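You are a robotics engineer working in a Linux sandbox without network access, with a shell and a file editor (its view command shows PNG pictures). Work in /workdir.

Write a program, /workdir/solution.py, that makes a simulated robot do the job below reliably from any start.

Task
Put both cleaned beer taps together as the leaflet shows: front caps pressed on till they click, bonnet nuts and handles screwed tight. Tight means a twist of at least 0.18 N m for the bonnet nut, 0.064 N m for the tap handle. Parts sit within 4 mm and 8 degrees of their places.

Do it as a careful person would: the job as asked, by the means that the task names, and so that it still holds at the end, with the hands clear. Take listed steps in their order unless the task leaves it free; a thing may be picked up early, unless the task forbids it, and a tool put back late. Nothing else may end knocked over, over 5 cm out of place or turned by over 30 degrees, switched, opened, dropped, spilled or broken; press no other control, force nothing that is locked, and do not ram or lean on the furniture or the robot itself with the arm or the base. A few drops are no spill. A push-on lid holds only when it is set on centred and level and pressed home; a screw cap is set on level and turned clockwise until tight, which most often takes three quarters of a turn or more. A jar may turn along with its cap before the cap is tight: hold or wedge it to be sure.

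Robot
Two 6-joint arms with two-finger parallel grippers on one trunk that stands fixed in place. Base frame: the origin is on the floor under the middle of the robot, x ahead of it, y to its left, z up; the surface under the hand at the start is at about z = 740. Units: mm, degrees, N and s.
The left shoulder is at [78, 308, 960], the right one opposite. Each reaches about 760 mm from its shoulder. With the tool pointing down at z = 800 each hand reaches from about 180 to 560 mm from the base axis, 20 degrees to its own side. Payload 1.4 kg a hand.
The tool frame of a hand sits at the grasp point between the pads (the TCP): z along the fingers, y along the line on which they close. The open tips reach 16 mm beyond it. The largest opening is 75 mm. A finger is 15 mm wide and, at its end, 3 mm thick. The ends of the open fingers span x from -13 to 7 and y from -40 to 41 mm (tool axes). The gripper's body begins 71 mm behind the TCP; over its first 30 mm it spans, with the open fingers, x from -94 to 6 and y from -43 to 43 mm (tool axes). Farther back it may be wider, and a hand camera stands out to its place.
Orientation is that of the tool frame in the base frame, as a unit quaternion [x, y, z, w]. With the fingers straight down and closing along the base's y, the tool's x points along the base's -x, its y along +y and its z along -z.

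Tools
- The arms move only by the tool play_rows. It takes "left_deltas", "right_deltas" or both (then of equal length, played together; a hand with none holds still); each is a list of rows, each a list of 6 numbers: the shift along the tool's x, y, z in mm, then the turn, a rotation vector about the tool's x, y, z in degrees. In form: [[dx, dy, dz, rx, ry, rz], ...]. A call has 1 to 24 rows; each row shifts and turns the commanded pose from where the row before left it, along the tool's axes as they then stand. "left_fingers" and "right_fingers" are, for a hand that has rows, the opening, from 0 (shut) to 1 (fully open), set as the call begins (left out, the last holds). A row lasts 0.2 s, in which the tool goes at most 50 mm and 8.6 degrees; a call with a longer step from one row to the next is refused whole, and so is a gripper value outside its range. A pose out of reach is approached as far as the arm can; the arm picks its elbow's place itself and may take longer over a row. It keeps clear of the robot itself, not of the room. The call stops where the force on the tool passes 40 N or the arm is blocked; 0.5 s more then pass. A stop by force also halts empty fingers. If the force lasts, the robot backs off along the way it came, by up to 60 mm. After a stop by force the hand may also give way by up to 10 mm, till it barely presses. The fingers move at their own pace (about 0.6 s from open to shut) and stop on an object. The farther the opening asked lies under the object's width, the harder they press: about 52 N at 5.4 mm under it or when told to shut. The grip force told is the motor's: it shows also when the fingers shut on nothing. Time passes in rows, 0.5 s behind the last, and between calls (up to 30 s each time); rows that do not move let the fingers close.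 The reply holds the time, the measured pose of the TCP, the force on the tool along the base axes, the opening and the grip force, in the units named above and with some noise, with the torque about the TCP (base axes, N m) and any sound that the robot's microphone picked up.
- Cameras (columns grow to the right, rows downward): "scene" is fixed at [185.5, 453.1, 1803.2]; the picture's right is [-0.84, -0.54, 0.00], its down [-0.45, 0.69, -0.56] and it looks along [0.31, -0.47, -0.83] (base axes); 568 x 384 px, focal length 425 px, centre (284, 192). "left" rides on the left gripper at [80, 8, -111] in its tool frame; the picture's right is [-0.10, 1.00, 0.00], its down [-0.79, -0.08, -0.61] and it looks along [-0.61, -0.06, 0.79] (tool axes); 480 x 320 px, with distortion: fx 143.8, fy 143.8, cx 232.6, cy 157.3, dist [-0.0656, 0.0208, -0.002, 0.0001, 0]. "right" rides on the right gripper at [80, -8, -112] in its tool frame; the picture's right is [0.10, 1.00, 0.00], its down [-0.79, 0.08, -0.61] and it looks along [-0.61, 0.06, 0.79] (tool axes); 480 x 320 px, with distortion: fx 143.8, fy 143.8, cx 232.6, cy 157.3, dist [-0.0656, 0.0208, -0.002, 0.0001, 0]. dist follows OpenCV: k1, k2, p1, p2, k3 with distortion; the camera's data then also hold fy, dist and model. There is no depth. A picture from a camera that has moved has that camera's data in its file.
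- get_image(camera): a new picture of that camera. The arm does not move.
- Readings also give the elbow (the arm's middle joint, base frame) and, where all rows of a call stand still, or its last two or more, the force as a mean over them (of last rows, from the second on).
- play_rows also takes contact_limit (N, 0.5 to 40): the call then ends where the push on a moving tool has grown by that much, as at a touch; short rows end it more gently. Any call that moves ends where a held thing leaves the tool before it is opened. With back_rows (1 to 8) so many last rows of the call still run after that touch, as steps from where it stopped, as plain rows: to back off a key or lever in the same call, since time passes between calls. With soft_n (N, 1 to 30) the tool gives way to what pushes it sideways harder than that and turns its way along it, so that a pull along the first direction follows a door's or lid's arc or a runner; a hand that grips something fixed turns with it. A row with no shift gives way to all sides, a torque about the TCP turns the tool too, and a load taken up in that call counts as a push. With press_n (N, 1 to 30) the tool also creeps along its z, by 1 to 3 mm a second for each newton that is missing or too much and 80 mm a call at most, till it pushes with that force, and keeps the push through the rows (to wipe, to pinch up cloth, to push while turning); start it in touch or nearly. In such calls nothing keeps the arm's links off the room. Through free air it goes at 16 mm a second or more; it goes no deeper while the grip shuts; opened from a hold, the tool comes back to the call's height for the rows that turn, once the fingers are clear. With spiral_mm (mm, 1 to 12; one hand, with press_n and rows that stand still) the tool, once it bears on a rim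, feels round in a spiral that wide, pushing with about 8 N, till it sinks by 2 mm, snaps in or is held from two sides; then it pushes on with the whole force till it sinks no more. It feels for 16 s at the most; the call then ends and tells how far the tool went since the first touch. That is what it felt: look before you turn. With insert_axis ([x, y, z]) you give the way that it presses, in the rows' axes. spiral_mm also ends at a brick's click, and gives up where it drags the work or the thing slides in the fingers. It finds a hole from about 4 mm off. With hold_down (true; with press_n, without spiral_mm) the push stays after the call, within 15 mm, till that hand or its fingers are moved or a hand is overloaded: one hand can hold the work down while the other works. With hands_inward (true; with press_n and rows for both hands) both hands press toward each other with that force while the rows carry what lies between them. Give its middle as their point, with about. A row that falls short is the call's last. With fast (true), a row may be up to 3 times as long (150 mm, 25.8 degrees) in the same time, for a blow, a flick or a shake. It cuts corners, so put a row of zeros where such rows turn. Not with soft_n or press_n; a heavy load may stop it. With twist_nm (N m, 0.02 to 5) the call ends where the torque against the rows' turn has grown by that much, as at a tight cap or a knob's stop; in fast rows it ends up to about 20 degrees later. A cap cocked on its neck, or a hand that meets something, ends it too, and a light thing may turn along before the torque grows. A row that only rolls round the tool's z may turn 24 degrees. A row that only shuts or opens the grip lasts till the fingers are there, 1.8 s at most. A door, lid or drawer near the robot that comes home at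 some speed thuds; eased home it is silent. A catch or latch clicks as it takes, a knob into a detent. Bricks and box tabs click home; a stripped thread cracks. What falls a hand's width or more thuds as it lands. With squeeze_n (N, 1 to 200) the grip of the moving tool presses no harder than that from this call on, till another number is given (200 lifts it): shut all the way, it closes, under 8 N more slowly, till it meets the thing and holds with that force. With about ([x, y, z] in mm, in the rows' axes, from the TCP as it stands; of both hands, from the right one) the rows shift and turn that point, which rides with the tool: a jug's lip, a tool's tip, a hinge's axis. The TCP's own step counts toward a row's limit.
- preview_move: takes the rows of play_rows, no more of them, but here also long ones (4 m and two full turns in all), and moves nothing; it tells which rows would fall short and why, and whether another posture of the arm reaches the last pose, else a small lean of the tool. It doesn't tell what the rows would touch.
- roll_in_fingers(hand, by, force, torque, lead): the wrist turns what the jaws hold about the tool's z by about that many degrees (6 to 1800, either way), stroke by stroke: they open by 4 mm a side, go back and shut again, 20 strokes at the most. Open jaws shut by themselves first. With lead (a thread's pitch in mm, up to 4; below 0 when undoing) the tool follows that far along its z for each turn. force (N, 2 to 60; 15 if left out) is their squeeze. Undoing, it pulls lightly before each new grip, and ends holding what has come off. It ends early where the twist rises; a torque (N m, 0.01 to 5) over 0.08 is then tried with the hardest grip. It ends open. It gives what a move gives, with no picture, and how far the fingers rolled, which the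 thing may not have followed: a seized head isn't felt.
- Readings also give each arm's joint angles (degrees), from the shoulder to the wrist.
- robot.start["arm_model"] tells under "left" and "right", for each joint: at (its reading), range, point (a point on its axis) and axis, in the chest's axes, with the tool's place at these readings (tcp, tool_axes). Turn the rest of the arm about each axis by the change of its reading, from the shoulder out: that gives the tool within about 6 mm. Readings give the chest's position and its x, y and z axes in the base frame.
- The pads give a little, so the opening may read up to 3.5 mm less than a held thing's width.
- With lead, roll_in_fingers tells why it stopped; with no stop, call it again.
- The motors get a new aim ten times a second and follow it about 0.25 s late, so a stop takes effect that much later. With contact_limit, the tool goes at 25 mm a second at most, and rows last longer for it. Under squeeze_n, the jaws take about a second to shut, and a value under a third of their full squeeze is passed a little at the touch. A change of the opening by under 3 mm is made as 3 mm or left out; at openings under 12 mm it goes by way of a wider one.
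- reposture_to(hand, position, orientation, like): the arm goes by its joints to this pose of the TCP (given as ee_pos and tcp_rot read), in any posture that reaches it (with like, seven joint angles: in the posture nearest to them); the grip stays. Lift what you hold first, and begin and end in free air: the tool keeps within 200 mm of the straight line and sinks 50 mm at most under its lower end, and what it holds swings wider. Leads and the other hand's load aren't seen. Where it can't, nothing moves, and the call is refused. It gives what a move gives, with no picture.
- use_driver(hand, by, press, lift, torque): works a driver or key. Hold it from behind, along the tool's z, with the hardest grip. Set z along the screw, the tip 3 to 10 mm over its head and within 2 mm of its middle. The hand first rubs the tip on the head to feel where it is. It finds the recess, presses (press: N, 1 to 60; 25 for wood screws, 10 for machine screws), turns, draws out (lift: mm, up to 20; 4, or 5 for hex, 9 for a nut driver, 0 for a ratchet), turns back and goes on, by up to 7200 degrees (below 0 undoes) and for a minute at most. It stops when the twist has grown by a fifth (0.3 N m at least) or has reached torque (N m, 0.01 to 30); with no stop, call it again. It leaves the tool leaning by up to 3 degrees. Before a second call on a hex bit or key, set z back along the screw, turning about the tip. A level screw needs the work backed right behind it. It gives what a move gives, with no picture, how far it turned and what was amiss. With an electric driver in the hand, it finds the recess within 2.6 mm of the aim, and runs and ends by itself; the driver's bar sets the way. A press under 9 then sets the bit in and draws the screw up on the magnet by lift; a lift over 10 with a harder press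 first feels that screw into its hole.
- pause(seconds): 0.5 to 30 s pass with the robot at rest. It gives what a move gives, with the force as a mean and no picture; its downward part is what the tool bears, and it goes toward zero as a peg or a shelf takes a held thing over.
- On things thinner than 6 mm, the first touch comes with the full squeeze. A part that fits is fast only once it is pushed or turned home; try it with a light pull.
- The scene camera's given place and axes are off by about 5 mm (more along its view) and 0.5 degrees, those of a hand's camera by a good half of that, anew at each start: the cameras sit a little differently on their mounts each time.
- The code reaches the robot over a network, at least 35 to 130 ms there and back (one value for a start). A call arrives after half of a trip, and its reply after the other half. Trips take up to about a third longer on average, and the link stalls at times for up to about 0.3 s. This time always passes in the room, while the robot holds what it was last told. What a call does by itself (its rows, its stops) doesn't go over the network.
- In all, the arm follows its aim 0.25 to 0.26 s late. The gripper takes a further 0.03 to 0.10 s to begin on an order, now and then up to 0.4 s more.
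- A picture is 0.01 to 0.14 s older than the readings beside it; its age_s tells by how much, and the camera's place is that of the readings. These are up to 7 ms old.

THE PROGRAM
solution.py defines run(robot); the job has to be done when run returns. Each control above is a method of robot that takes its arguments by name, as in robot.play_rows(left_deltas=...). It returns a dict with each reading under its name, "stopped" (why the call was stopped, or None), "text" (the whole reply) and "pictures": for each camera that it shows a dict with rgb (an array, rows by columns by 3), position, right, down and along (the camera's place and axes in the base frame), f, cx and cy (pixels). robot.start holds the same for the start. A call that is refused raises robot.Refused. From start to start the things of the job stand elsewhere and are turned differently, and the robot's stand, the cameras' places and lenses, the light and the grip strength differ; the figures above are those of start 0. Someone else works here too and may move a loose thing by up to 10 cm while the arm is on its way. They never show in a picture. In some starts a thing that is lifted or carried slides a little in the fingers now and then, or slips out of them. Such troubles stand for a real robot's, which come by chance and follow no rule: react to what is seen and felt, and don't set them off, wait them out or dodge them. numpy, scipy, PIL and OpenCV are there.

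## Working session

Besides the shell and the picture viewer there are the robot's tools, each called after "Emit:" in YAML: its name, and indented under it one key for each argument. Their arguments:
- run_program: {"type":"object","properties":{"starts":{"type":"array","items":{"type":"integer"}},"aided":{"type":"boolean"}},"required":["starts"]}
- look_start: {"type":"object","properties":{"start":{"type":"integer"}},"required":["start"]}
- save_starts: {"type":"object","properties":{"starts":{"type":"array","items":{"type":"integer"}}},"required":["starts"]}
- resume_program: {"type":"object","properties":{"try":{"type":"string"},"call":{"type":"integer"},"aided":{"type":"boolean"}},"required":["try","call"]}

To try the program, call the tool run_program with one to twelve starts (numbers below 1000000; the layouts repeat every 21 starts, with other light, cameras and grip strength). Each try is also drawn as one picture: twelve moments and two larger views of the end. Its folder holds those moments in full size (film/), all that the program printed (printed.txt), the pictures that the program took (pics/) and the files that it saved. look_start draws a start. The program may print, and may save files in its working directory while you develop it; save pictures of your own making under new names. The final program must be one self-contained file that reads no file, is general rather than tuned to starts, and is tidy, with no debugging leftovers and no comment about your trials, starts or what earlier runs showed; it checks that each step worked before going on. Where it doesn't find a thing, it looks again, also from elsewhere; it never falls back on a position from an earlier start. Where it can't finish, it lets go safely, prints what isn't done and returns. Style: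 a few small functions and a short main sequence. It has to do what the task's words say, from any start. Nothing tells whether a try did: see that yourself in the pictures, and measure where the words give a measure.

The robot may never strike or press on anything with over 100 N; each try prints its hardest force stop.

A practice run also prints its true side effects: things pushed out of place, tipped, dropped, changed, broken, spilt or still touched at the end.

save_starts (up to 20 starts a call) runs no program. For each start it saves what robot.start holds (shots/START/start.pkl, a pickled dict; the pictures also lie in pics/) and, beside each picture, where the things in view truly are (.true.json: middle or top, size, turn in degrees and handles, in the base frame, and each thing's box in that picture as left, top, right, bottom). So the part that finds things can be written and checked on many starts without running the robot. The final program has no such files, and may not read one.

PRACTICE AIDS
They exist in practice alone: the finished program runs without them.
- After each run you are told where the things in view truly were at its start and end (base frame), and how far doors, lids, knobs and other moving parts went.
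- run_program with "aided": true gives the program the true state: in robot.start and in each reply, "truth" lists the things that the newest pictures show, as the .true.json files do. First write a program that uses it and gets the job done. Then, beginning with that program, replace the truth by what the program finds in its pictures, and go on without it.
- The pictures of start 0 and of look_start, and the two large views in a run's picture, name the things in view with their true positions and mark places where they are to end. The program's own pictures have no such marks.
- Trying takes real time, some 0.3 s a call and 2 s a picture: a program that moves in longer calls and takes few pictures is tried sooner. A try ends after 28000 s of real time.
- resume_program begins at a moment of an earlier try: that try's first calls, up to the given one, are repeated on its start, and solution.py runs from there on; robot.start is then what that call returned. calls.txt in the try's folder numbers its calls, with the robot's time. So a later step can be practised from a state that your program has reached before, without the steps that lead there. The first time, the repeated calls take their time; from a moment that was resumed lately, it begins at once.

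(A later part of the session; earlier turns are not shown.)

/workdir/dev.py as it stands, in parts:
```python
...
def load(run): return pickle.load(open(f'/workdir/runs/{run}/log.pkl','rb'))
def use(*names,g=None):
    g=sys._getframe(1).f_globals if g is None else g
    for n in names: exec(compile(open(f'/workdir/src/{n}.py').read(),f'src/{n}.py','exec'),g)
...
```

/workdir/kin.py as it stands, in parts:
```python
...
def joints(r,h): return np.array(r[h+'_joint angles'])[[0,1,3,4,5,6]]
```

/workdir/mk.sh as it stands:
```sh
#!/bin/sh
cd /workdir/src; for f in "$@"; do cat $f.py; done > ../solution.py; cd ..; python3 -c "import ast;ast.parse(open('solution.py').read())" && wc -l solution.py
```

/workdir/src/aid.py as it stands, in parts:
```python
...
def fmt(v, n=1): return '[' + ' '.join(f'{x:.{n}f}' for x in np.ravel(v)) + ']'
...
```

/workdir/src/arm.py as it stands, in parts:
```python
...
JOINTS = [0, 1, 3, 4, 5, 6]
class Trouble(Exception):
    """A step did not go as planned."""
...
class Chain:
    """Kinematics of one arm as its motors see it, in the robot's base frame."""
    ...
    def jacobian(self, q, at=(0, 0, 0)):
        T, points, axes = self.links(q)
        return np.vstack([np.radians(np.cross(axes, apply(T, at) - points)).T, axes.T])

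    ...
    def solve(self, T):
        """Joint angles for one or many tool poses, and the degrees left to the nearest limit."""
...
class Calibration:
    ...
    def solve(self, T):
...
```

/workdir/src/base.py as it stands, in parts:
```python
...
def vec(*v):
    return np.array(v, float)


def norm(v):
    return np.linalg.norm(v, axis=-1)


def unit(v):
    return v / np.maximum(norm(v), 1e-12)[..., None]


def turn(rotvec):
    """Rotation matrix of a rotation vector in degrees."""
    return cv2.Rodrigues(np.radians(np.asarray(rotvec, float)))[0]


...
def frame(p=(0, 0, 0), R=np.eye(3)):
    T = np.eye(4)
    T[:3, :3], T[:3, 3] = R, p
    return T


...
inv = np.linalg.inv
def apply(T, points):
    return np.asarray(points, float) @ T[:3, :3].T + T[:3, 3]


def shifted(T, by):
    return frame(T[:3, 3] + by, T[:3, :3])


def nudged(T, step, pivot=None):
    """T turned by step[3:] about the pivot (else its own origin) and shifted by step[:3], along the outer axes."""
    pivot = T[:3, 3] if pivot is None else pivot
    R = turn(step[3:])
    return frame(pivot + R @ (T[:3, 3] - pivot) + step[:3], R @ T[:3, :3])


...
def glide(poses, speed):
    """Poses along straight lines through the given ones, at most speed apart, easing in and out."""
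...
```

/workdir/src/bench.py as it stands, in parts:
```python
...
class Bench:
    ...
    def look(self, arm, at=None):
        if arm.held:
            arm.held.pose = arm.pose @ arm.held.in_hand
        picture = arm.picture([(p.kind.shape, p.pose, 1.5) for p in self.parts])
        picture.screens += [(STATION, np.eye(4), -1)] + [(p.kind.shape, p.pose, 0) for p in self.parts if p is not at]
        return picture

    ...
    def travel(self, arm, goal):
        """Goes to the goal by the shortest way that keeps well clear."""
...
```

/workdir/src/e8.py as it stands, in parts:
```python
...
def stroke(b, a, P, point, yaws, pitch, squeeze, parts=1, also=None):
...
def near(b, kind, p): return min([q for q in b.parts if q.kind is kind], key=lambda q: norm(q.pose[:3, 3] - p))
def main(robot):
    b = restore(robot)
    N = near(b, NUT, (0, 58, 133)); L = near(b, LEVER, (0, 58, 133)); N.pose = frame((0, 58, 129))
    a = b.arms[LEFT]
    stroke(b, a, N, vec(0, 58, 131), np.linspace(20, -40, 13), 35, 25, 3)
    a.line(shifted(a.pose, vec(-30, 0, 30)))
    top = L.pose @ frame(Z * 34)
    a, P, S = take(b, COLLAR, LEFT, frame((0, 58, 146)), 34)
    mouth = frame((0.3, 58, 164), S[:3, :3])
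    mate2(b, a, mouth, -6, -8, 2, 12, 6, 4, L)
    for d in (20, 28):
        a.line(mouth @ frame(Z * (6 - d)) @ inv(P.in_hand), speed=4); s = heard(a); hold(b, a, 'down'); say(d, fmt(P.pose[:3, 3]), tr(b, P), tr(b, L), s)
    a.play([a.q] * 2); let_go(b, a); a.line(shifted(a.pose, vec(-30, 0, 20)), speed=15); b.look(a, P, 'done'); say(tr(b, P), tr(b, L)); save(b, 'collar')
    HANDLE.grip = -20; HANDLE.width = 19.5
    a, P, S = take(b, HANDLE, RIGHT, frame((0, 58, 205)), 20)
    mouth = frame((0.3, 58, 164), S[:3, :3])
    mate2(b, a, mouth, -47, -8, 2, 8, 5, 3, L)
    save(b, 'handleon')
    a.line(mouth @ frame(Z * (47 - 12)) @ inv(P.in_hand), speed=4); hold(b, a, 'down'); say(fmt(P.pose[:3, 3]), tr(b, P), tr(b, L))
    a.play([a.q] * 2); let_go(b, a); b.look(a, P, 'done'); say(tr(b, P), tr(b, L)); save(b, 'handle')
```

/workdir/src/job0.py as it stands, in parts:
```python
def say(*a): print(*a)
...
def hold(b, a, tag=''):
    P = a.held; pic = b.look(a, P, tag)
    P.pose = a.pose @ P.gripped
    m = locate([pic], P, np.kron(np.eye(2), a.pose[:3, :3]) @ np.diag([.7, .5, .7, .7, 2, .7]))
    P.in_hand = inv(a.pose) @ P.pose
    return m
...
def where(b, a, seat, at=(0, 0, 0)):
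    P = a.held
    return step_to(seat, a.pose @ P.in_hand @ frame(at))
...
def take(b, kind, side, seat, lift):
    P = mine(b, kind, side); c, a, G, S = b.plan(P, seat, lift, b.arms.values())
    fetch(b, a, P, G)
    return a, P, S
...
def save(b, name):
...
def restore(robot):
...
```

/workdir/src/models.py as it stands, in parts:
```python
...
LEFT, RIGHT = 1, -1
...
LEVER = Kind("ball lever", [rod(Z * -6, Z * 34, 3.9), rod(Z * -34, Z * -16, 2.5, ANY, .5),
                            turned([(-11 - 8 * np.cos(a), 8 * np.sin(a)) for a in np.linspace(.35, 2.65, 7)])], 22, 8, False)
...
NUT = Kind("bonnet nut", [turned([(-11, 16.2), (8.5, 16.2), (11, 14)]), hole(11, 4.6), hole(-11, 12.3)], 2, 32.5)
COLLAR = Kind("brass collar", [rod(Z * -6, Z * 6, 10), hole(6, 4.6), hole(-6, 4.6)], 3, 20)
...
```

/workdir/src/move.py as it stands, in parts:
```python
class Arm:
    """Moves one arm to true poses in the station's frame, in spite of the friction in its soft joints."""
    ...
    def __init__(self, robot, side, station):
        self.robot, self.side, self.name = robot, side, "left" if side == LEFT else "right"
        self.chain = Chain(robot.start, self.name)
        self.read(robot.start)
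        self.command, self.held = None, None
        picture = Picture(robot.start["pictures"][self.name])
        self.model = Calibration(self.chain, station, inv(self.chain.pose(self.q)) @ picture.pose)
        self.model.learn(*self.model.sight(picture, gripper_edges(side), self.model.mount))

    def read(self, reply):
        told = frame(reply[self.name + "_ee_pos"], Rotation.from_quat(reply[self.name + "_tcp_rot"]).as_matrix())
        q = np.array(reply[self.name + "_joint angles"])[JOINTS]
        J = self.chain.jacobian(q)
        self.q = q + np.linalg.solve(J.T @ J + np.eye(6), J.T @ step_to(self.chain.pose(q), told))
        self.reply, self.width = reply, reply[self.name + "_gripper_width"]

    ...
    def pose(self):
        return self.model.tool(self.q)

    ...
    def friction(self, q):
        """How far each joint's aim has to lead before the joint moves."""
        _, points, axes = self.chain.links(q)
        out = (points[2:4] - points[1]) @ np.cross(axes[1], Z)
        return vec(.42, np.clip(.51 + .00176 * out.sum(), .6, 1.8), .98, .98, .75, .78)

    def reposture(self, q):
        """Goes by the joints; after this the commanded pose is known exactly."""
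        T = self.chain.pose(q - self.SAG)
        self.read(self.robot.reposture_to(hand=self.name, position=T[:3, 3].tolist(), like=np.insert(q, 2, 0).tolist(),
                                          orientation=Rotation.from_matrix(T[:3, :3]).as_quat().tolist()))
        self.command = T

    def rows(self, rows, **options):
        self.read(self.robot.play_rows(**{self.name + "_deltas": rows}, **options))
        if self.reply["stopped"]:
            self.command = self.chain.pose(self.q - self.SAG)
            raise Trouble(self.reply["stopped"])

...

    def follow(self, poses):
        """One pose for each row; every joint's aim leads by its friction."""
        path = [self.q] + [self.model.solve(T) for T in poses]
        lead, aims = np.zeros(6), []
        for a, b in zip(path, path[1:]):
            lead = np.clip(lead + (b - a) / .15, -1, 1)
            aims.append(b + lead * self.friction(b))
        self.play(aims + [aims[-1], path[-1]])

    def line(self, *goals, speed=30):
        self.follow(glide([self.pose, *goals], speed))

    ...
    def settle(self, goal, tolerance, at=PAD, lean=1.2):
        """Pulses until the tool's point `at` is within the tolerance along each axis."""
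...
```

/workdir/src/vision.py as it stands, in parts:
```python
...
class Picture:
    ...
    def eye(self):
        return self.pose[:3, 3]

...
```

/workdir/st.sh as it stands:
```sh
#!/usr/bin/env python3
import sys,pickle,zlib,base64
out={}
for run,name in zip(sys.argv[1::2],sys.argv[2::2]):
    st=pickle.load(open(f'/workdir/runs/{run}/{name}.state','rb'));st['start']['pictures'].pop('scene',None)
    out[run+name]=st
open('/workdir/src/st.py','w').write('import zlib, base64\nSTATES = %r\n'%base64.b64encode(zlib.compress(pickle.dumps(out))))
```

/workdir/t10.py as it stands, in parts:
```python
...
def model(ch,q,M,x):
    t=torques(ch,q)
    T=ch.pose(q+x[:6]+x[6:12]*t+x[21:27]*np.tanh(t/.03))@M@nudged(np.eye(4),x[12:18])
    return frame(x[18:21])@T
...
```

View /workdir/pics/a.png

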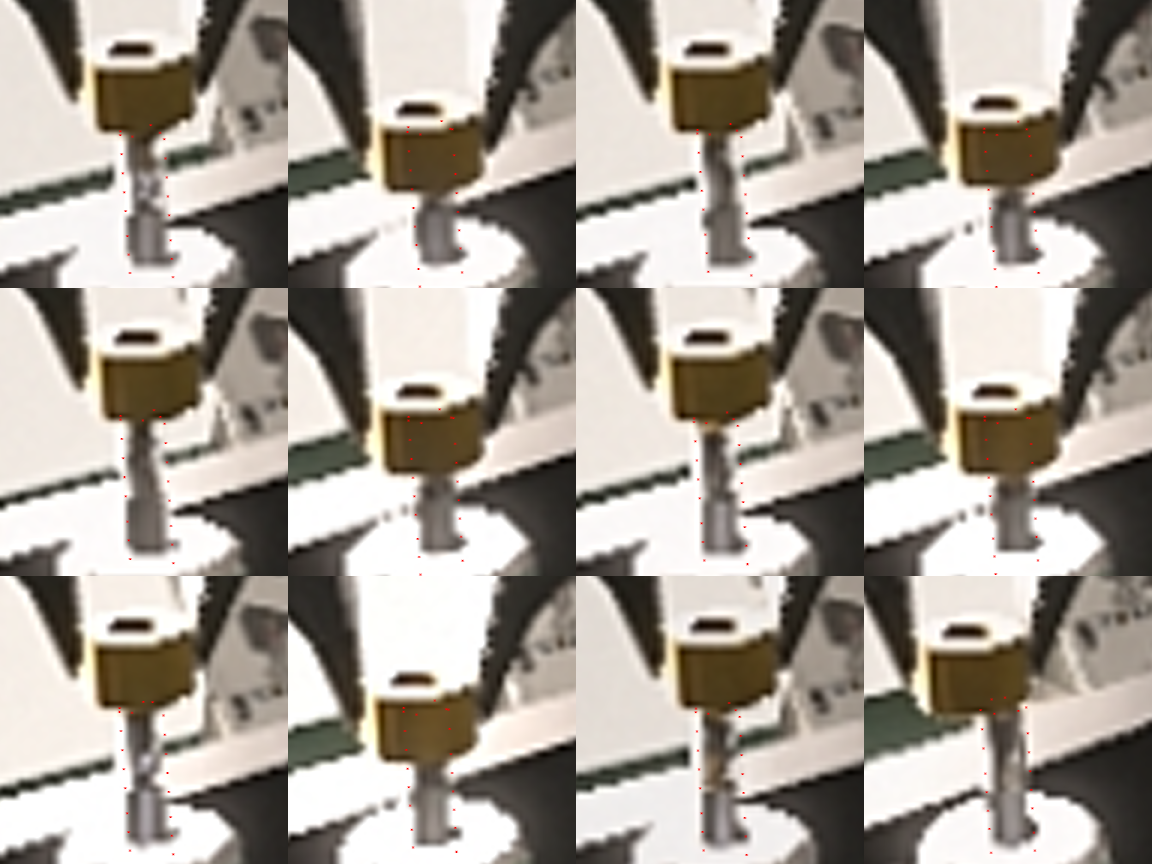

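```bash
cd /workdir; export OMP_NUM_THREADS=1 OPENBLAS_NUM_THREADS=1
python3 - <<'E'
s=open('src/move.py').read()
s=s.replace('''    def follow(self, poses):
        """One pose for each row; every joint's aim leads by its friction."""
        path = [self.q] + [self.model.solve(T) for T in poses]
        lead, aims = np.zeros(6), []
        for a, b in zip(path, path[1:]):
            lead = np.clip(lead + (b - a) / .15, -1, 1)
            aims.append(b + lead * self.friction(b))
''','''    def follow(self, poses, wiggle=0):
        """One pose for each row; every joint's aim leads by its friction. The wrist may wiggle sideways by some degrees."""
        path = [self.q] + [self.model.solve(T) for T in poses]
        lead, aims = np.zeros(6), []
        for i, (a, b) in enumerate(zip(path, path[1:])):
            lead = np.clip(lead + (b - a) / .15, -1, 1)
            aims.append(b + lead * self.friction(b))
            if wiggle and i < len(poses) - 2:
                aims[-1][4] = b[4] + (wiggle + self.friction(b)[4]) * (-1) ** (i // 2)
''')
open('src/move.py','w').write(s)
s=open('src/e8.py').read()
s=s[:s.index('def main')]
open('src/e8.py','w').write(s)
E
cat > src/e9.py <<'E'
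def between(a, b, n): return [a + (b - a) * (i + 1) / n for i in range(n)]
def trial(b, a, mouth, face, lean, off, wig, lat):
    P = a.held; face = Z * face; out = mouth[:3, 2]
    z = (mouth @ inv(P.in_hand))[:3, 2]; slide = unit(z - out * (out @ z)); side = np.cross(out, slide)
    hand = lambda d, s, l: nudged(mouth, np.r_[slide * s - out * d + side * lat, side * l]) @ frame(-face) @ inv(P.in_hand)
    a.line(hand(-4, -off, lean), speed=12); b.look(a, P)
    at = apply(P.in_hand, face); a.settle(hand(-3, -off, lean), (.6, .6, 1.2), at, 2)
    w0 = where(b, a, mouth, face)
    keys = between(vec(-3, -off, lean), vec(0, -off, lean), 3) + between(vec(0, -off, lean), vec(7, 0, lean), 18)
    a.follow([hand(*k) for k in keys], wig); w1 = where(b, a, mouth, face)
    keys = between(vec(7, 0, lean), vec(13, 0, 0), 14)
    a.follow([hand(*k) for k in keys], wig); w2 = where(b, a, mouth, face)
    loc = lambda w: fmt([w[:3] @ slide, w[:3] @ side, w[:3] @ out])
    say(lean, off, wig, lat, 'OK ' if w2[2] < -6 and norm(w2[:2]) < 5 else 'no ', loc(w0), loc(w1), loc(w2))
    a.line(shifted(a.pose, out * (7 - w2[:3] @ out)), speed=8)
def main(robot):
    b = restore(robot)
    N = near(b, NUT, (0, 58, 133)); L = near(b, LEVER, (0, 58, 133)); N.pose = frame((0, 58, 129))
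    a = b.arms[LEFT]
    stroke(b, a, N, vec(0, 58, 131), np.linspace(20, -20, 9), 35, 25, 1)
    a.line(shifted(a.pose, vec(-30, 0, 30)))
    a, P, S = take(b, COLLAR, LEFT, frame((0, 58, 146)), 34)
    mouth = frame((1, 58.4, 164), S[:3, :3])
    b.travel(a, mouth @ frame(Z * 25) @ inv(P.in_hand)); hold(b, a); save(b, 'collarup')
    for lat in (1.5, -1.5, 2.7, -2.7):
        for lean, wig in ((-8, 0), (-16, 0), (-9, .3), (-16, .3)):
            trial(b, a, mouth, -6, lean, 2.5, wig, lat)
    hold(b, a); save(b, 'collarup2')
E
./mk.sh base vision models arm move bench rec aid st job0 e8 e9
```

```text
973 solution.py
```

Emit:
resume_program:
  try: "019_start1"
  call: 391
  aided: true

```text
start 1: the program ran to its end; ended at 982 s after 257 calls; force stops 0; side effects: tap collar0 is still touched; picture: runs/021_start1/film.png
truly, at the start (base frame, mm): valve piston middle [375.0, 410.0, 767.0], turned -90.0 degrees; ball lever middle [445.0, 410.0, 788.0], turned -90.0 degrees; brass collar middle [416.0, 85.0, 746.0], turned 18.0 degrees; beer badge middle [517.0, 310.0, 787.0], turned -90.0 degrees; valve piston middle [375.0, -190.0, 767.0], turned -90.0 degrees; ball lever middle [445.0, -190.0, 788.0], turned -90.0 degrees; ball washer middle [382.0, -304.0, 756.0], turned 84.0 degrees; brass collar middle [488.0, -78.0, 749.0], turned -104.0 degrees; water badge middle [517.0, -290.0, 787.0], turned -90.0 degrees; front cap middle [379.0, 302.0, 763.0], turned -81.0 degrees; bonnet nut middle [471.0, 300.0, 761.0], turned -76.0 degrees; tap handle middle [506.0, 385.0, 761.0], turned -19.0 degrees; front cap middle [358.0, -226.0, 763.0], turned -84.0 degrees; bonnet nut middle [446.0, -259.0, 761.0], turned -142.0 degrees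; tap handle middle [517.0, -190.0, 797.0], turned -90.0 degrees
truly, at the end (base frame, mm): ball lever middle [506.0, 108.0, 870.0], turned -90.0 degrees; brass collar middle [506.0, 113.0, 919.0], turned 13.0 degrees; beer badge middle [517.0, 310.0, 787.0], turned -90.0 degrees; valve piston middle [375.0, -190.0, 767.0], turned -90.0 degrees; ball lever middle [445.0, -190.0, 788.0], turned -90.0 degrees; ball washer middle [382.0, -304.0, 756.0], turned 84.0 degrees; brass collar middle [488.0, -78.0, 749.0], turned -104.0 degrees; water badge middle [517.0, -290.0, 787.0], turned -90.0 degrees; front cap middle [473.0, 108.0, 840.0], turned -90.0 degrees; bonnet nut middle [505.0, 108.0, 869.0], turned -120.0 degrees; tap handle middle [506.0, 385.0, 761.0], turned -19.0 degrees; front cap middle [358.0, -226.0, 763.0], turned -84.0 degrees; bonnet nut middle [446.0, -259.0, 761.0], turned -142.0 degrees; tap handle middle [517.0, -190.0, 797.0], turned -90.0 degrees
from 019_start1tight
stroke 31.5 24.5  0.54 w31.5 [3.0 0.7 0.4] [0 58 129] y-121 t0 
brass collar left loc [0.7 -0.2 0.2 -0.2 0.0 0.0] 0.70 w 18.6 G err [-0.7 -0.0 0.8 -0.0 -0.3 -0.0]
SAVED collarup call 416 t None
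-8 2.5 0 1.5 OK  [-2.7 1.5 2.2] [0.2 3.8 -0.5] [0.1 -0.1 -12.1]
-16 2.5 0 1.5 OK  [-2.7 1.5 2.7] [0.3 1.2 -2.1] [1.0 0.5 -10.4]
-9 2.5 0.3 1.5 OK  [-2.5 1.0 3.6] [-0.1 1.7 -2.5] [0.4 0.7 -8.6]
-16 2.5 0.3 1.5 OK  [-2.6 1.8 4.1] [-1.5 0.5 -2.1] [0.5 0.2 -8.9]
-8 2.5 0 -1.5 OK  [-3.1 -1.4 3.2] [-1.0 -0.6 -2.0] [0.1 0.6 -8.5]
-16 2.5 0 -1.5 OK  [-3.0 -1.3 3.6] [-0.4 0.6 -1.3] [1.0 -0.1 -9.0]
-9 2.5 0.3 -1.5 OK  [-2.3 -0.9 3.8] [-0.6 0.4 -1.9] [0.7 -0.5 -8.3]
-16 2.5 0.3 -1.5 OK  [-3.5 0.2 4.0] [-0.7 0.1 -2.5] [0.9 0.6 -8.2]
-8 2.5 0 2.7 no  [-6.0 3.9 0.7] [-1.9 6.0 -0.9] [3.9 7.8 -1.2]
-16 2.5 0 2.7 no  [-3.7 9.2 4.8] [-0.9 7.5 0.0] [5.4 8.3 -0.9]
-9 2.5 0.3 2.7 no  [-3.1 8.5 4.6] [-0.9 5.7 -0.5] [2.5 7.8 -1.1]
-16 2.5 0.3 2.7 no  [-4.8 6.6 1.8] [-1.3 7.4 -0.3] [2.2 10.5 -3.3]
-8 2.5 0 -2.7 no  [-4.4 6.3 3.7] [-2.2 2.0 -1.4] [0.1 1.8 -6.0]
-16 2.5 0 -2.7 OK  [-3.6 4.2 3.1] [-2.4 2.0 -2.3] [0.4 2.1 -7.6]
-9 2.5 0.3 -2.7 no  [-6.3 5.8 1.5] [-2.5 1.6 -1.3] [0.3 1.2 -5.9]
-16 2.5 0.3 -2.7 no  [-7.2 6.0 0.8] [-2.4 1.6 -1.6] [2.7 2.7 -1.0]
SAVED collarup2 call 648 t None
real 612 cpu 7
```

```bash
cd /workdir; export OMP_NUM_THREADS=1 OPENBLAS_NUM_THREADS=1
cat > t35.py <<'E'
from dev import *
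use('base','vision','models','arm','move','bench','aid')
D=load('021_start1')
st=pickle.load(open('runs/019_start1/tight.state','rb'))
ch=Chain(st['start'],'left');C=st['arms'][1]['command'].copy()
for i,(n,kw,r) in enumerate(D['log']):
    if n=='play_rows' and 'left_deltas' in kw:
        for row in kw['left_deltas']: C=C@frame(row[:3],turn(row[3:]))
        q=np.array(r['left_joint angles'])[JOINTS]
        odd=[l for l in r['text'].splitlines() if not l.startswith(('left','right','time_s','chest'))]
        if i%4==0 or odd: print(i,len(kw['left_deltas']),fmt(q),fmt(ch.solve(C)[0]+Arm.SAG-q),odd)
E
python3 t35.py
```

```text
0 3 [30.9 31.1 90.0 30.2 117.6 46.1] [0.0 -0.1 0.0 -0.0 -0.1 0.1] []
4 1 [25.5 24.7 101.5 13.4 95.2 8.1] [-0.0 -0.0 -0.1 0.0 -0.1 0.1] []
8 6 [32.9 23.2 93.6 35.1 118.0 48.5] [0.2 0.3 -0.2 -0.0 0.2 0.1] []
12 5 [35.7 23.9 132.9 -20.4 99.7 12.3] [0.2 0.1 -0.2 -0.3 0.1 -0.1] []
20 1 [35.7 28.9 133.4 -26.3 99.5 12.3] [0.1 0.1 -0.0 -0.2 0.1 -0.0] []
28 3 [22.8 13.1 112.1 3.2 85.5 -3.2] [-0.0 -0.2 0.0 -0.0 0.0 -0.3] []
32 7 [23.4 18.2 100.2 17.7 86.3 -3.9] [0.1 -0.1 -0.2 0.1 0.2 0.1] []
36 3 [22.4 9.2 122.7 -11.4 84.5 -3.0] [-0.0 0.1 -0.0 -0.5 0.2 -0.0] []
40 7 [23.3 18.2 100.1 17.7 86.2 -4.1] [0.0 -0.3 0.3 -0.6 0.1 0.1] []
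44 3 [22.7 11.9 113.9 1.4 85.3 -3.2] [0.1 0.2 0.0 -0.4 0.1 -0.3] []
48 3 [22.8 12.1 113.9 1.1 85.4 -3.6] [0.0 0.0 -0.0 -0.2 -0.0 0.2] []
52 6 [23.3 17.4 101.0 17.2 86.1 -4.1] [0.1 0.2 -0.1 -0.5 0.2 -0.0] []
56 3 [22.4 9.0 122.8 -11.7 84.3 -3.8] [-0.0 0.1 -0.0 -0.3 0.0 0.0] []
60 3 [22.2 9.0 122.8 -12.1 84.3 -3.0] [0.1 0.2 -0.0 -0.0 -0.0 0.3] []
64 3 [22.2 9.1 122.7 -12.2 84.1 -3.2] [0.1 -0.0 0.1 0.1 -0.0 0.0] []
68 9 [23.4 12.4 112.5 3.5 86.4 -2.8] [0.1 0.1 0.1 -0.9 -0.1 -0.3] []
72 3 [23.4 12.4 112.5 3.1 86.1 -3.3] [0.0 0.2 -0.0 -0.3 0.1 0.1] []
76 16 [23.5 18.6 103.4 13.3 86.7 -3.8] [0.4 0.6 -0.0 -0.1 0.5 0.4] []
80 3 [22.6 8.9 122.8 -11.4 84.6 -2.9] [0.1 0.2 -0.0 -0.4 0.1 0.2] []
84 3 [22.4 9.0 122.8 -12.3 84.2 -2.4] [0.1 0.1 -0.1 0.4 0.0 -0.1] []
88 23 [22.8 9.9 123.7 -14.5 85.3 -2.9] [0.2 0.8 -0.1 -0.1 0.1 0.2] []
96 3 [23.1 11.9 114.0 1.2 85.6 -3.6] [-0.0 0.1 0.0 -0.3 -0.0 -0.0] []
100 23 [22.9 12.7 114.7 -1.0 85.6 -3.7] [0.4 0.7 0.1 -0.5 0.6 0.6] []
108 3 [21.3 9.4 122.5 -11.6 81.4 -2.5] [0.2 -0.1 -0.0 -0.0 0.2 -0.0] []
112 3 [20.7 9.4 122.5 -11.7 79.8 -3.4] [0.2 0.0 0.0 -0.2 0.2 0.4] []
116 3 [20.2 9.3 122.5 -11.8 78.7 -3.6] [0.3 0.1 -0.0 -0.1 0.4 0.2] []
120 9 [22.2 12.8 111.8 4.1 85.1 -3.6] [0.5 -0.2 0.7 -1.4 0.6 0.0] []
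124 3 [21.5 12.8 111.8 4.0 82.9 -3.8] [0.3 0.2 0.0 -0.4 0.7 -0.0] []
128 3 [20.8 13.0 111.8 3.8 81.4 -4.4] [0.3 0.0 0.0 -0.2 0.3 0.3] []
132 3 [20.2 13.2 111.8 3.2 79.9 -4.0] [0.3 0.0 0.0 0.2 0.4 0.2] []
136 5 [22.0 17.9 100.8 15.9 85.7 -4.8] [0.4 -0.2 0.6 -0.9 0.4 0.2] []
140 3 [20.9 8.9 122.6 -11.1 82.0 -3.1] [0.5 0.3 0.0 -0.6 1.0 -0.0] []
144 3 [19.8 9.4 122.6 -11.8 79.5 -3.4] [0.4 0.1 0.0 -0.3 0.5 0.2] []
148 3 [19.0 9.5 122.7 -12.4 77.6 -3.6] [0.4 0.1 -0.0 0.1 0.4 -0.1] []
152 16 [22.3 18.1 103.1 12.4 86.1 -4.8] [0.8 1.1 0.3 0.8 0.7 0.9] []
156 3 [21.5 11.6 113.9 1.7 83.2 -3.4] [0.4 0.5 -0.0 -0.6 0.9 -0.0] []
160 3 [20.3 12.3 114.0 0.6 80.8 -4.4] [0.5 -0.0 0.0 -0.1 0.4 0.4] []
164 3 [19.7 12.2 114.0 0.5 79.1 -4.5] [0.6 0.1 -0.0 0.0 0.5 0.1] []
168 23 [22.0 12.7 114.5 -0.8 84.9 -3.6] [0.7 0.9 0.1 -0.6 0.8 0.0] []
176 3 [20.6 9.1 122.1 -10.6 81.4 -3.3] [0.3 0.3 0.0 -0.4 0.3 0.1] []
180 3 [18.9 9.6 122.2 -11.5 77.7 -3.6] [0.7 0.1 -0.0 0.0 0.7 0.2] []
184 3 [17.9 10.0 122.2 -11.4 75.2 -3.3] [0.7 -0.0 -0.0 -0.4 0.8 -0.0] []
188 8 [22.3 12.2 112.5 3.5 85.8 -3.6] [1.2 0.2 0.2 -0.9 0.6 0.5] []
192 3 [21.3 12.4 112.5 2.9 81.3 -3.0] [0.6 0.3 0.0 -0.1 0.6 0.2] []
196 3 [20.3 12.8 112.6 2.6 78.6 -3.5] [0.6 0.0 -0.0 -0.1 0.8 0.2] []
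200 3 [19.0 13.0 112.6 2.1 76.5 -3.6] [0.9 0.1 0.0 0.3 0.2 0.1] []
204 6 [22.5 17.0 101.5 16.6 85.4 -3.9] [0.8 0.3 0.0 -0.6 0.8 0.2] []
208 3 [21.4 8.8 122.4 -10.6 81.5 -2.2] [0.7 0.4 -0.1 -0.7 0.9 -0.1] []
212 3 [20.3 9.4 122.4 -11.6 79.0 -2.7] [0.7 0.0 0.0 -0.1 0.7 0.1] []
216 3 [18.3 10.0 122.5 -11.3 74.8 -2.7] [0.9 -0.2 -0.0 -0.8 0.7 0.2] []
220 16 [23.3 18.5 103.2 13.5 86.2 -4.0] [0.9 0.5 0.3 -0.3 1.2 0.8] []
224 3 [22.5 11.5 113.8 1.9 84.1 -3.0] [0.5 0.6 -0.1 -0.6 1.1 0.3] []
228 3 [20.8 12.2 113.8 1.1 80.5 -3.3] [0.6 0.2 -0.0 -0.3 0.5 0.2] []
232 3 [19.7 12.4 113.8 0.9 77.9 -3.2] [0.8 0.0 0.0 -0.1 0.7 0.0] []
236 23 [22.9 12.4 114.9 -0.9 85.6 -3.1] [0.8 1.1 -0.1 -0.7 0.6 0.2] []
244 3 [20.4 9.1 122.4 -11.1 79.9 -2.8] [0.7 0.2 0.0 -0.4 0.7 0.2] []
248 3 [19.0 9.5 122.5 -11.7 76.9 -3.6] [0.8 0.1 -0.0 -0.3 0.3 0.9] []
252 3 [17.6 9.8 122.5 -11.4 74.0 -3.2] [1.1 0.1 0.0 -1.0 0.5 0.4] []
```

```bash
cd /workdir; export OMP_NUM_THREADS=1 OPENBLAS_NUM_THREADS=1
cat > t35.py <<'E'
from dev import *
use('base','vision','models','arm','move','bench','aid')
D=load('021_start1')
st=pickle.load(open('runs/019_start1/tight.state','rb'))
ch=Chain(st['start'],'left');C=st['arms'][1]['command'].copy();q0=None
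for i,(n,kw,r) in enumerate(D['log']):
    if n=='play_rows' and 'left_deltas' in kw:
        A=[]
        for row in kw['left_deltas']: C=C@frame(row[:3],turn(row[3:]));A.append(ch.solve(C)[0]+Arm.SAG)
        q=np.array(r['left_joint angles'])[JOINTS]
        if 104<i<120 or 243<i<254 or 34<i<38: print(i,len(kw['left_deltas']),'aim',fmt(A[0]-q0),'end',fmt(A[-1]-q0),'went',fmt(q-q0),r['left_ft_force'],r['left_wrist_torque'],r['chest position'])
        q0=q
print(C[:3,:3]@C[:3,:3].T-np.eye(3))
st=pickle.load(open('runs/021_start1/collarup2.state','rb'));C2=st['arms'][1]['command'];print(C2-C,np.abs(C2[:3,:3]@C2[:3,:3].T-np.eye(3)).max())
E
python3 t35.py; sed -n 525,530p runs/021_start1/calls.txt
```

```text
35 3 aim [0.0 0.0 0.0 -1.8 1.1 -1.2] end [0.0 0.0 0.0 -0.6 0.2 -0.3] went [0.0 0.0 0.0 0.0 0.5 -0.4] [-0.6, 0.2, -1.2] [-0.01, -0.04, -0.03] [-0.1, 0.1, 960.1]
36 3 aim [-0.0 0.1 -0.0 -2.0 -1.0 1.0] end [-0.0 0.1 -0.0 -0.5 -0.2 0.2] went [0.0 0.0 0.0 0.0 -0.4 0.2] [0.7, 0.0, -1.2] [-0.02, 0.01, -0.05] [-0.1, 0.1, 960.1]
37 3 aim [-0.0 0.1 -0.0 -2.3 -0.0 -1.5] end [-0.0 0.1 -0.0 -0.5 -0.0 -0.5] went [0.0 0.0 0.0 -0.5 -0.1 -0.7] [-1.4, 0.4, -1.4] [0.0, -0.07, 0.05] [-0.1, 0.1, 960.1]
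105 3 aim [0.0 1.5 -0.0 -2.0 -1.7 1.4] end [0.0 0.4 -0.0 -0.7 -0.6 0.5] went [-0.2 0.0 0.0 -0.1 -1.5 0.3] [-0.2, -0.5, -1.0] [0.03, 0.0, 0.0] [-0.1, 0.1, 960.1]
106 3 aim [-0.0 1.8 -0.0 -2.3 0.0 -0.0] end [-0.0 0.4 -0.0 -0.7 0.0 -0.0] went [-0.3 0.2 0.0 0.0 -0.1 0.0] [0.2, -0.8, -1.5] [0.04, -0.03, 0.03] [-0.1, 0.1, 960.1]
107 3 aim [0.0 1.8 -0.0 -2.6 -1.1 -0.0] end [0.0 0.3 -0.0 -0.7 -0.4 -0.0] went [-0.2 0.0 0.0 -0.1 -0.9 0.0] [-1.2, 0.3, -2.5] [0.03, -0.03, 0.03] [-0.1, 0.1, 960.1]
108 3 aim [-0.0 2.0 -0.0 -2.9 -0.5 -0.0] end [-0.0 0.3 -0.0 -0.7 -0.2 -0.0] went [-0.2 0.4 0.0 -0.7 -0.4 0.0] [-0.2, -0.9, -1.0] [0.0, -0.06, 0.06] [-0.1, 0.1, 960.1]
109 3 aim [-0.0 0.1 0.0 -2.4 -0.4 0.0] end [-0.0 0.1 0.0 -0.3 -0.2 0.0] went [-0.2 0.0 0.0 0.0 -0.5 0.0] [0.1, -0.3, -0.5] [0.0, -0.06, 0.01] [-0.1, 0.1, 960.1]
110 3 aim [-0.0 0.0 0.0 -2.6 -0.4 -0.0] end [-0.0 0.0 0.0 -0.3 -0.3 -0.0] went [-0.4 0.0 0.0 -0.5 -0.5 0.0] [-0.1, -1.1, -0.8] [-0.01, -0.04, 0.05] [-0.1, 0.1, 960.1]
111 3 aim [0.7 0.0 0.0 -0.0 0.0 -0.0] end [0.2 0.0 0.0 -0.0 0.0 -0.0] went [0.0 0.0 0.0 0.2 -0.4 0.0] [-0.2, 0.0, -1.0] [-0.01, -0.02, 0.02] [-0.1, 0.1, 960.1]
112 3 aim [0.8 0.0 0.0 -0.0 0.0 -1.5] end [0.2 0.0 0.0 -0.0 0.0 -0.5] went [0.0 0.0 0.0 0.2 -0.2 -0.9] [-0.1, -1.3, -1.9] [-0.01, -0.09, -0.01] [-0.1, 0.1, 960.1]
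113 3 aim [0.9 0.0 -0.0 -2.3 0.1 0.0] end [0.1 0.0 -0.0 -0.2 0.1 0.0] went [-0.1 0.0 0.0 0.0 -0.3 0.0] [0.9, -1.0, -1.5] [0.03, -0.02, 0.05] [-0.1, 0.1, 960.1]
114 3 aim [1.1 0.0 -0.0 -2.4 -0.0 0.0] end [0.1 0.0 -0.0 -0.2 -0.0 0.0] went [-0.2 0.0 0.0 -0.1 -0.3 -0.1] [0.5, -0.8, -0.8] [0.01, -0.03, 0.06] [-0.1, 0.1, 960.1]
115 3 aim [1.4 0.0 0.0 -2.4 0.0 0.0] end [0.2 0.0 0.0 -0.2 0.0 0.0] went [0.0 0.0 0.0 -0.1 -0.5 0.1] [0.0, -0.7, -1.0] [-0.02, -0.08, 0.0] [-0.1, 0.1, 960.1]
116 3 aim [1.5 0.0 -0.0 -0.0 1.3 0.0] end [0.1 0.0 -0.0 -0.0 0.4 0.0] went [-0.2 -0.1 0.0 0.1 0.0 -0.2] [0.4, -2.3, -1.9] [-0.01, -0.01, 0.04] [-0.1, 0.1, 960.1]
117 23 aim [3.2 -0.7 1.5 -1.6 7.6 1.7] end [2.8 1.5 1.0 -2.7 6.6 0.9] went [2.2 0.8 0.9 -2.2 5.7 1.1] [-0.4, 0.0, 0.8] [-0.02, 0.04, 0.02] [-0.1, 0.1, 960.1]
118 16 aim [1.1 2.1 -2.2 2.5 2.1 -1.0] end [1.4 9.0 -20.0 27.2 2.8 -0.9] went [0.9 8.6 -20.3 27.5 1.8 -1.3] [0.1, -0.7, -0.7] [0.02, 0.01, 0.03] [-0.1, 0.1, 960.1]
119 6 aim [-0.1 -1.4 -1.3 1.4 -0.0 -0.0] end [-0.0 -0.9 -2.4 3.3 -0.0 -0.0] went [-0.3 -1.0 -2.4 3.8 -0.3 -0.1] [0.8, -0.8, -0.3] [-0.03, -0.06, -0.01] [-0.1, 0.1, 960.1]
244 3 aim [1.5 2.3 0.0 -3.1 -0.4 -0.1] end [0.3 0.3 0.0 -0.9 -0.3 -0.1] went [-0.4 0.1 0.0 -0.5 -1.0 -0.3] [-1.9, 0.3, -1.1] [-0.03, -0.02, 0.04] [-0.1, 0.1, 960.1]
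245 3 aim [1.8 2.4 0.0 -3.0 0.0 -0.0] end [0.4 0.3 0.0 -0.6 -0.2 -0.0] went [-0.3 0.2 0.0 -0.2 -0.5 -0.1] [-0.4, -1.4, -0.9] [-0.03, -0.02, 0.05] [-0.1, 0.1, 960.1]
246 3 aim [2.2 2.3 0.0 -3.1 0.0 1.3] end [0.4 0.2 0.0 -0.4 -0.3 0.2] went [-0.7 0.2 0.1 -0.2 -1.2 0.0] [-0.6, -0.4, -2.0] [-0.02, -0.03, 0.03] [-0.1, 0.1, 960.1]
247 3 aim [2.6 2.2 -0.0 -3.3 0.1 1.7] end [0.5 0.1 -0.0 -0.5 -0.5 0.3] went [-0.1 0.0 0.0 -0.5 -0.8 0.4] [1.4, -0.5, -2.3] [-0.06, -0.06, 0.03] [-0.1, 0.1, 960.1]
248 3 aim [2.9 2.3 -0.0 -0.0 0.7 -1.1] end [0.5 0.1 -0.0 -0.0 -0.2 -0.2] went [-0.3 0.0 0.0 0.3 -0.5 -1.1] [1.6, -1.5, -0.9] [0.0, -0.11, 0.0] [-0.1, 0.1, 960.1]
249 3 aim [3.2 2.5 -0.0 -3.3 0.6 2.0] end [0.5 0.2 -0.0 -0.4 -0.3 0.6] went [-0.3 0.0 0.0 0.0 -0.5 0.7] [0.2, -0.4, -0.6] [-0.06, -0.09, 0.01] [-0.1, 0.1, 960.1]
250 3 aim [3.6 2.7 -0.0 -3.6 0.6 1.5] end [0.6 0.3 -0.0 -0.5 -0.4 0.2] went [-0.4 0.2 0.0 -0.4 -0.9 0.2] [-0.1, -0.9, -2.1] [-0.06, -0.05, 0.0] [-0.1, 0.1, 960.1]
251 3 aim [4.0 0.1 0.0 -3.3 1.0 0.0] end [0.6 0.1 0.0 -0.2 -0.3 0.0] went [-0.3 0.0 0.0 -0.3 -0.6 -0.1] [0.6, -0.8, -2.5] [-0.05, -0.04, 0.04] [-0.1, 0.1, 960.1]
252 3 aim [4.3 2.6 0.0 0.0 1.0 0.0] end [0.7 0.2 0.0 0.0 -0.4 0.0] went [-0.4 0.1 0.0 1.0 -0.9 -0.4] [1.1, 0.2, -1.9] [-0.06, 0.0, -0.04] [-0.1, 0.1, 960.1]
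253 23 aim [6.0 -1.7 1.5 -2.1 12.5 1.4] end [5.6 0.9 1.1 -3.2 11.5 0.6] went [4.7 -0.2 1.2 -2.4 10.4 0.5] [0.3, 0.3, -0.1] [0.0, 0.04, 0.02] [-0.1, 0.1, 960.1]
[[ 0. -0.  0.]
 [-0.  0.  0.]
 [ 0.  0.  0.]]
[[ 0. -0. -0. -0.]
 [ 0.  0.  0.  0.]
 [-0.  0. -0.  0.]
 [ 0.  0.  0.  0.]] 1.4218792565579008e-07
525 773.0 s play_rows
526 778.2 s play_rows
527 782.1 s play_rows
528 783.6 s play_rows
529 787.1 s play_rows
530 787.1 s get_image
```

```bash
cd /workdir; export OMP_NUM_THREADS=1 OPENBLAS_NUM_THREADS=1
cat > t36.py <<'E'
from dev import *
use('base','vision','models','arm','move','bench','aid')
D=load('021_start1')
st=pickle.load(open('runs/019_start1/tight.state','rb'))
ch=Chain(st['start'],'left')
conv={'mine':lambda r:frame(r[:3],turn(r[3:])),
'xyz':lambda r:frame(r[:3],Rotation.from_euler('xyz',r[3:],degrees=True).as_matrix()),
'XYZ':lambda r:frame(r[:3],Rotation.from_euler('XYZ',r[3:],degrees=True).as_matrix()),
'half':lambda r:np.linalg.matrix_power(frame(r[:3]/2,turn(r[3:]/2)),2),
'r1':lambda r:frame(r[:3].round(1),turn(r[3:].round(1))),
'r2':lambda r:frame(r[:3].round(2),turn(r[3:].round(2))),
}
C={k:st['arms'][1]['command'].copy() for k in conv}
for i,(n,kw,r) in enumerate(D['log']):
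    if n=='play_rows' and 'left_deltas' in kw:
        for row in kw['left_deltas']:
            for k in conv: C[k]=C[k]@conv[k](np.array(row,float))
        if i in(36,105,160,252): print(i,[(k,fmt(ch.solve(C[k])[0]-ch.solve(C['mine'])[0])) for k in conv if k!='mine'])
E
python3 t36.py; head -c 600 runs/021_start1/calls.txt
```

```text
36 [('xyz', '[-0.6 1.2 -3.2 4.5 -1.4 0.3]'), ('XYZ', '[0.6 -1.0 3.1 -4.5 1.4 -0.3]'), ('half', '[-0.2 -0.5 0.6 -0.0 -0.2 -0.1]'), ('r1', '[-0.1 -0.4 0.5 -0.4 -0.3 -0.3]'), ('r2', '[0.0 -0.0 -0.0 0.1 0.1 0.0]')]
105 [('xyz', '[-0.5 1.2 -3.1 4.2 -1.2 0.1]'), ('XYZ', '[0.5 -1.0 3.0 -4.3 1.2 -0.1]'), ('half', '[-0.4 -2.2 1.7 0.5 -0.3 -0.2]'), ('r1', '[-0.6 -0.1 -1.5 2.8 -0.7 0.3]'), ('r2', '[-0.1 -0.0 0.1 -0.1 -0.3 0.1]')]
160 [('xyz', '[-0.5 1.7 -3.5 4.3 -1.4 -0.6]'), ('XYZ', '[0.5 -1.5 3.4 -4.4 1.4 0.5]'), ('half', '[-0.2 -3.6 3.1 0.6 -0.1 -0.1]'), ('r1', '[-1.0 0.7 -3.1 4.8 -1.0 0.5]'), ('r2', '[-0.1 -0.1 0.1 -0.1 -0.3 0.0]')]
252 [('xyz', '[-0.6 1.6 -4.1 5.8 -2.1 -1.9]'), ('XYZ', '[0.7 -1.3 4.0 -5.9 2.2 1.8]'), ('half', '[0.5 -10.4 7.7 2.6 0.5 0.3]'), ('r1', '[-1.2 0.5 -4.1 6.8 -1.2 0.5]'), ('r2', '[-0.0 -0.1 0.2 -0.3 -0.1 0.0]')]
1 1.7 s reposture_to
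2 3.0 s reposture_to
3 5.6 s play_rows
4 5.7 s get_image
5 7.0 s play_rows
6 8.6 s play_rows
7 8.7 s get_image
8 10.0 s play_rows
9 11.8 s play_rows
10 11.8 s get_image
11 13.1 s play_rows
12 14.3 s play_rows
13 15.3 s play_rows
14 15.3 s get_image
15 17.4 s play_rows
16 21.0 s play_rows
17 21.1 s get_image
18 23.0 s play_rows
19 23.1 s get_image
20 24.4 s play_rows
21 25.6 s play_rows
22 26.7 s play_rows
23 27.9 s play_rows
24 28.0 s get_image
25 30.5 s play_rows
26 36.0 s play_rows
27 37.7 s play_rows
28 39.9 s play_rows
29 40.9 s play_rows
30 43.1 s play_rows
31 43.1 s 
```

```bash
cd /workdir; export OMP_NUM_THREADS=1 OPENBLAS_NUM_THREADS=1
cat > t36.py <<'E'
from dev import *
use('base','vision','models','arm','move','bench','aid')
from scipy.ndimage import median_filter,uniform_filter1d
out=[]
for run,s in (('021_start1','019_start1/tight'),('020_start1','019_start1/tight'),('016_start1','013_start1/cap'),('017_start1','016_start1/nut')):
  D=load(run)
  st=pickle.load(open(f'runs/{s}.state','rb'))
  ch=Chain(st['start'],'left');C=st['arms'][1]['command'].copy();R=[]
  for i,(n,kw,r) in enumerate(D['log']):
    if n=='reposture_to' and kw['hand']=='left': C=frame(kw['position'],Rotation.from_quat(kw['orientation']).as_matrix())
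    if n=='play_rows' and 'left_deltas' in kw:
        for row in kw['left_deltas']: C=C@frame(row[:3],turn(row[3:]))
        q=np.array(r['left_joint angles'])[JOINTS]
        J=ch.jacobian(q);tau=np.degrees(np.array(r['left_ft_force'])@J[:3])/1000+np.array(r['left_wrist_torque'])@J[3:]
        lag=ch.solve(C)[0]+Arm.SAG-q
        R.append(np.r_[i,lag,-tau/Arm.STIFFNESS,len(kw['left_deltas'])])
  R=np.array(R);print(run)
  for k in range(0,len(R),12):
    r=R[k:k+12];print(int(r[0,0]),fmt((r[:,7:13]-r[:,1:7]).mean(0),2),'lag',fmt(r[:,1:7].mean(0),2))
E
python3 t36.py
```

```text
021_start1
0 [0.08 -0.17 -0.14 -0.02 -0.20 -0.00] lag [-0.00 -0.02 0.01 -0.17 -0.06 -0.13]
17 [0.02 -0.27 -0.27 -0.46 -0.16 -0.11] lag [0.02 0.08 0.09 -0.21 0.08 0.07]
32 [-0.09 -0.34 -0.26 -0.52 0.04 -0.04] lag [0.01 0.11 0.01 -0.36 0.13 -0.02]
46 [-0.04 -0.41 -0.15 -0.29 -0.10 0.06] lag [0.03 0.19 -0.04 -0.23 0.15 0.04]
59 [-0.17 -0.50 -0.21 -0.20 0.20 -0.05] lag [0.02 0.23 0.00 -0.32 0.15 -0.03]
72 [-0.19 -0.56 -0.25 -0.54 0.04 -0.18] lag [0.10 0.23 -0.02 -0.33 0.16 0.04]
85 [-0.21 -0.43 -0.16 -0.14 0.08 -0.23] lag [0.09 0.21 -0.01 -0.29 0.17 0.08]
98 [-0.37 -0.56 -0.36 -0.53 -0.29 -0.10] lag [0.27 0.20 0.06 -0.43 0.43 0.09]
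111 [-0.52 -0.41 -0.22 0.22 -0.09 -0.27] lag [0.32 0.13 0.10 -0.35 0.48 0.12]
124 [-0.57 -0.55 -0.40 -0.88 0.02 -0.33] lag [0.35 0.22 0.07 -0.23 0.37 0.12]
136 [-0.67 -0.49 -0.34 -0.51 -0.16 -0.40] lag [0.45 0.10 0.04 -0.33 0.57 0.13]
149 [-0.55 -0.59 -0.21 -0.29 -0.71 -0.33] lag [0.56 0.31 0.02 -0.23 0.57 0.22]
162 [-0.65 -0.57 -0.29 -0.15 -0.51 -0.34] lag [0.58 0.32 0.10 -0.39 0.60 0.16]
175 [-0.84 -0.55 -0.29 -0.59 -0.24 -0.42] lag [0.66 0.23 0.01 -0.30 0.64 0.23]
187 [-0.78 -0.50 -0.25 -0.24 -0.57 -0.37] lag [0.72 0.14 0.00 -0.31 0.62 0.22]
200 [-0.93 -0.66 -0.32 -0.47 -0.28 -0.45] lag [0.76 0.34 0.04 -0.41 0.71 0.18]
213 [-0.98 -0.69 -0.44 -1.08 -0.33 -0.50] lag [0.82 0.29 -0.00 -0.47 0.69 0.22]
226 [-0.84 -0.74 -0.57 -1.54 -0.40 -0.45] lag [0.76 0.23 0.01 -0.34 0.57 0.25]
238 [-1.00 -0.64 -0.30 -0.44 -0.08 -0.41] lag [0.77 0.25 -0.02 -0.47 0.60 0.17]
251 [-0.78 -0.88 -0.01 0.09 -0.97 -0.39] lag [0.87 0.66 -0.09 -0.34 0.65 0.35]
020_start1
0 [0.07 0.06 -0.14 0.69 0.24 -0.08] lag [-0.09 -0.13 0.19 -0.20 -0.27 -0.44]
15 [-0.09 -0.34 -0.28 -0.90 0.10 -0.15] lag [0.03 0.15 -0.01 -0.24 0.08 0.10]
32 [-0.03 -0.40 -0.33 -1.54 -0.10 -0.03] lag [0.04 0.16 -0.05 -0.09 0.10 -0.02]
50 [-0.06 -0.52 -0.25 -1.57 -0.01 -0.07] lag [0.04 0.26 -0.15 -0.01 0.10 0.03]
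68 [-0.16 -0.60 -0.36 -1.64 -0.19 -0.07] lag [0.12 0.29 -0.06 -0.02 0.28 -0.07]
87 [-0.22 -0.53 -0.15 -1.02 -0.10 -0.14] lag [0.14 0.30 -0.13 -0.07 0.31 0.06]
105 [-0.33 -0.53 -0.17 -1.31 -0.31 -0.18] lag [0.28 0.68 0.07 0.33 0.47 0.03]
016_start1
0 [0.06 -0.01 -0.37 -0.68 -0.27 -0.08] lag [0.01 -0.06 0.17 -0.20 0.06 0.14]
30 [-0.01 -0.08 -0.35 -0.42 0.21 -0.01] lag [-0.07 0.07 0.23 -0.37 0.00 0.01]
48 [0.18 -0.25 -0.75 -1.24 -0.33 0.24] lag [-0.03 0.03 0.38 -0.32 -0.02 0.00]
62 [-0.03 -0.34 -0.88 -1.68 -0.13 -0.08] lag [0.03 0.12 0.46 -0.21 0.08 0.10]
81 [-0.01 -0.29 -0.86 -1.60 -0.26 -0.00] lag [0.07 0.20 0.55 -0.00 0.18 -0.01]
99 [-0.08 -0.35 -0.70 -2.07 -0.02 -0.20] lag [0.05 0.13 0.20 -0.23 0.13 0.10]
116 [-0.01 -0.19 -0.63 -0.72 0.05 -0.16] lag [-0.02 -0.03 0.33 -0.45 0.06 0.10]
133 [-0.02 -0.28 -0.73 -1.36 -0.42 -0.03] lag [0.09 -0.07 0.26 -0.56 0.14 0.13]
149 [-0.01 0.16 -0.35 0.47 -0.01 -0.21] lag [0.05 0.31 0.48 -0.85 0.15 0.01]
017_start1
0 [-0.07 -0.45 -0.63 -2.07 0.07 -0.22] lag [0.03 0.17 0.15 -0.22 0.08 0.11]
16 [-0.01 -0.44 -0.63 -2.68 0.47 -0.30] lag [-0.07 0.22 0.11 -0.24 -0.11 -0.10]
31 [-0.05 -0.45 -0.71 -2.49 0.11 -0.09] lag [0.02 0.18 0.17 -0.27 0.06 0.07]
46 [-0.23 -0.39 -0.91 -2.91 0.84 -0.55] lag [-0.02 0.08 0.29 -0.32 -0.07 -0.01]
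61 [0.15 -0.45 -1.24 -3.92 -0.28 0.43] lag [0.01 -0.04 0.36 -0.37 0.06 0.11]
74 [-0.14 -0.50 -1.23 -4.39 0.71 -0.25] lag [-0.03 0.09 0.32 -0.37 -0.11 0.04]
89 [-0.44 -0.55 -1.47 -2.80 0.81 -0.21] lag [0.12 0.08 0.76 -0.50 0.33 0.77]
```

```bash
cd /workdir; export OMP_NUM_THREADS=1 OPENBLAS_NUM_THREADS=1
python3 - <<'E'
s=open('src/move.py').read()
s=s.replace('''        self.command, self.held = None, None
''','''        self.command, self.calls, self.held = None, 0, None
''')
s=s.replace('''        self.command = T

''','''        self.command, self.calls = T, 0

    def rest(self):
        """Takes all strain off the joints."""
        self.reposture(self.q)

''')
s=s.replace('''        if self.reply["stopped"]:
            self.command = self.chain.pose(self.q - self.SAG)
            raise Trouble(self.reply["stopped"])''','''        self.calls += 1
        stopped = self.reply["stopped"]
        if stopped:
            self.rest()
            raise Trouble(stopped)''')
s=s.replace('''        self.follow(glide([self.pose, *goals], speed))''','''        if self.calls > 12:
            self.rest()
        self.follow(glide([self.pose, *goals], speed))''')
open('src/move.py','w').write(s)
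s=open('src/e9.py').read()
s=s[:s.index('def main')]+'''def main(robot):
    b = restore(robot); a = b.arms[LEFT]; a.rest(); P = a.held
    R = (a.pose @ P.in_hand)[:3, :3]; R = turn(np.degrees(np.cross(R[:, 2], Z))) @ R
    mouth = frame((1, 58.4, 164), R)
    for lat in (2.4, -2.4, 3.3, -3.3):
        for lean, wig in ((-8, 0), (-16, 0), (-9, .3), (-16, .3)):
            a.rest(); trial(b, a, mouth, -6, lean, 2.5, wig, lat)
'''
open('src/e9.py','w').write(s)
E
./st.sh 021_start1 collarup; ./mk.sh base vision models arm move bench rec aid st job0 e8 e9
```

```text
975 solution.py
```

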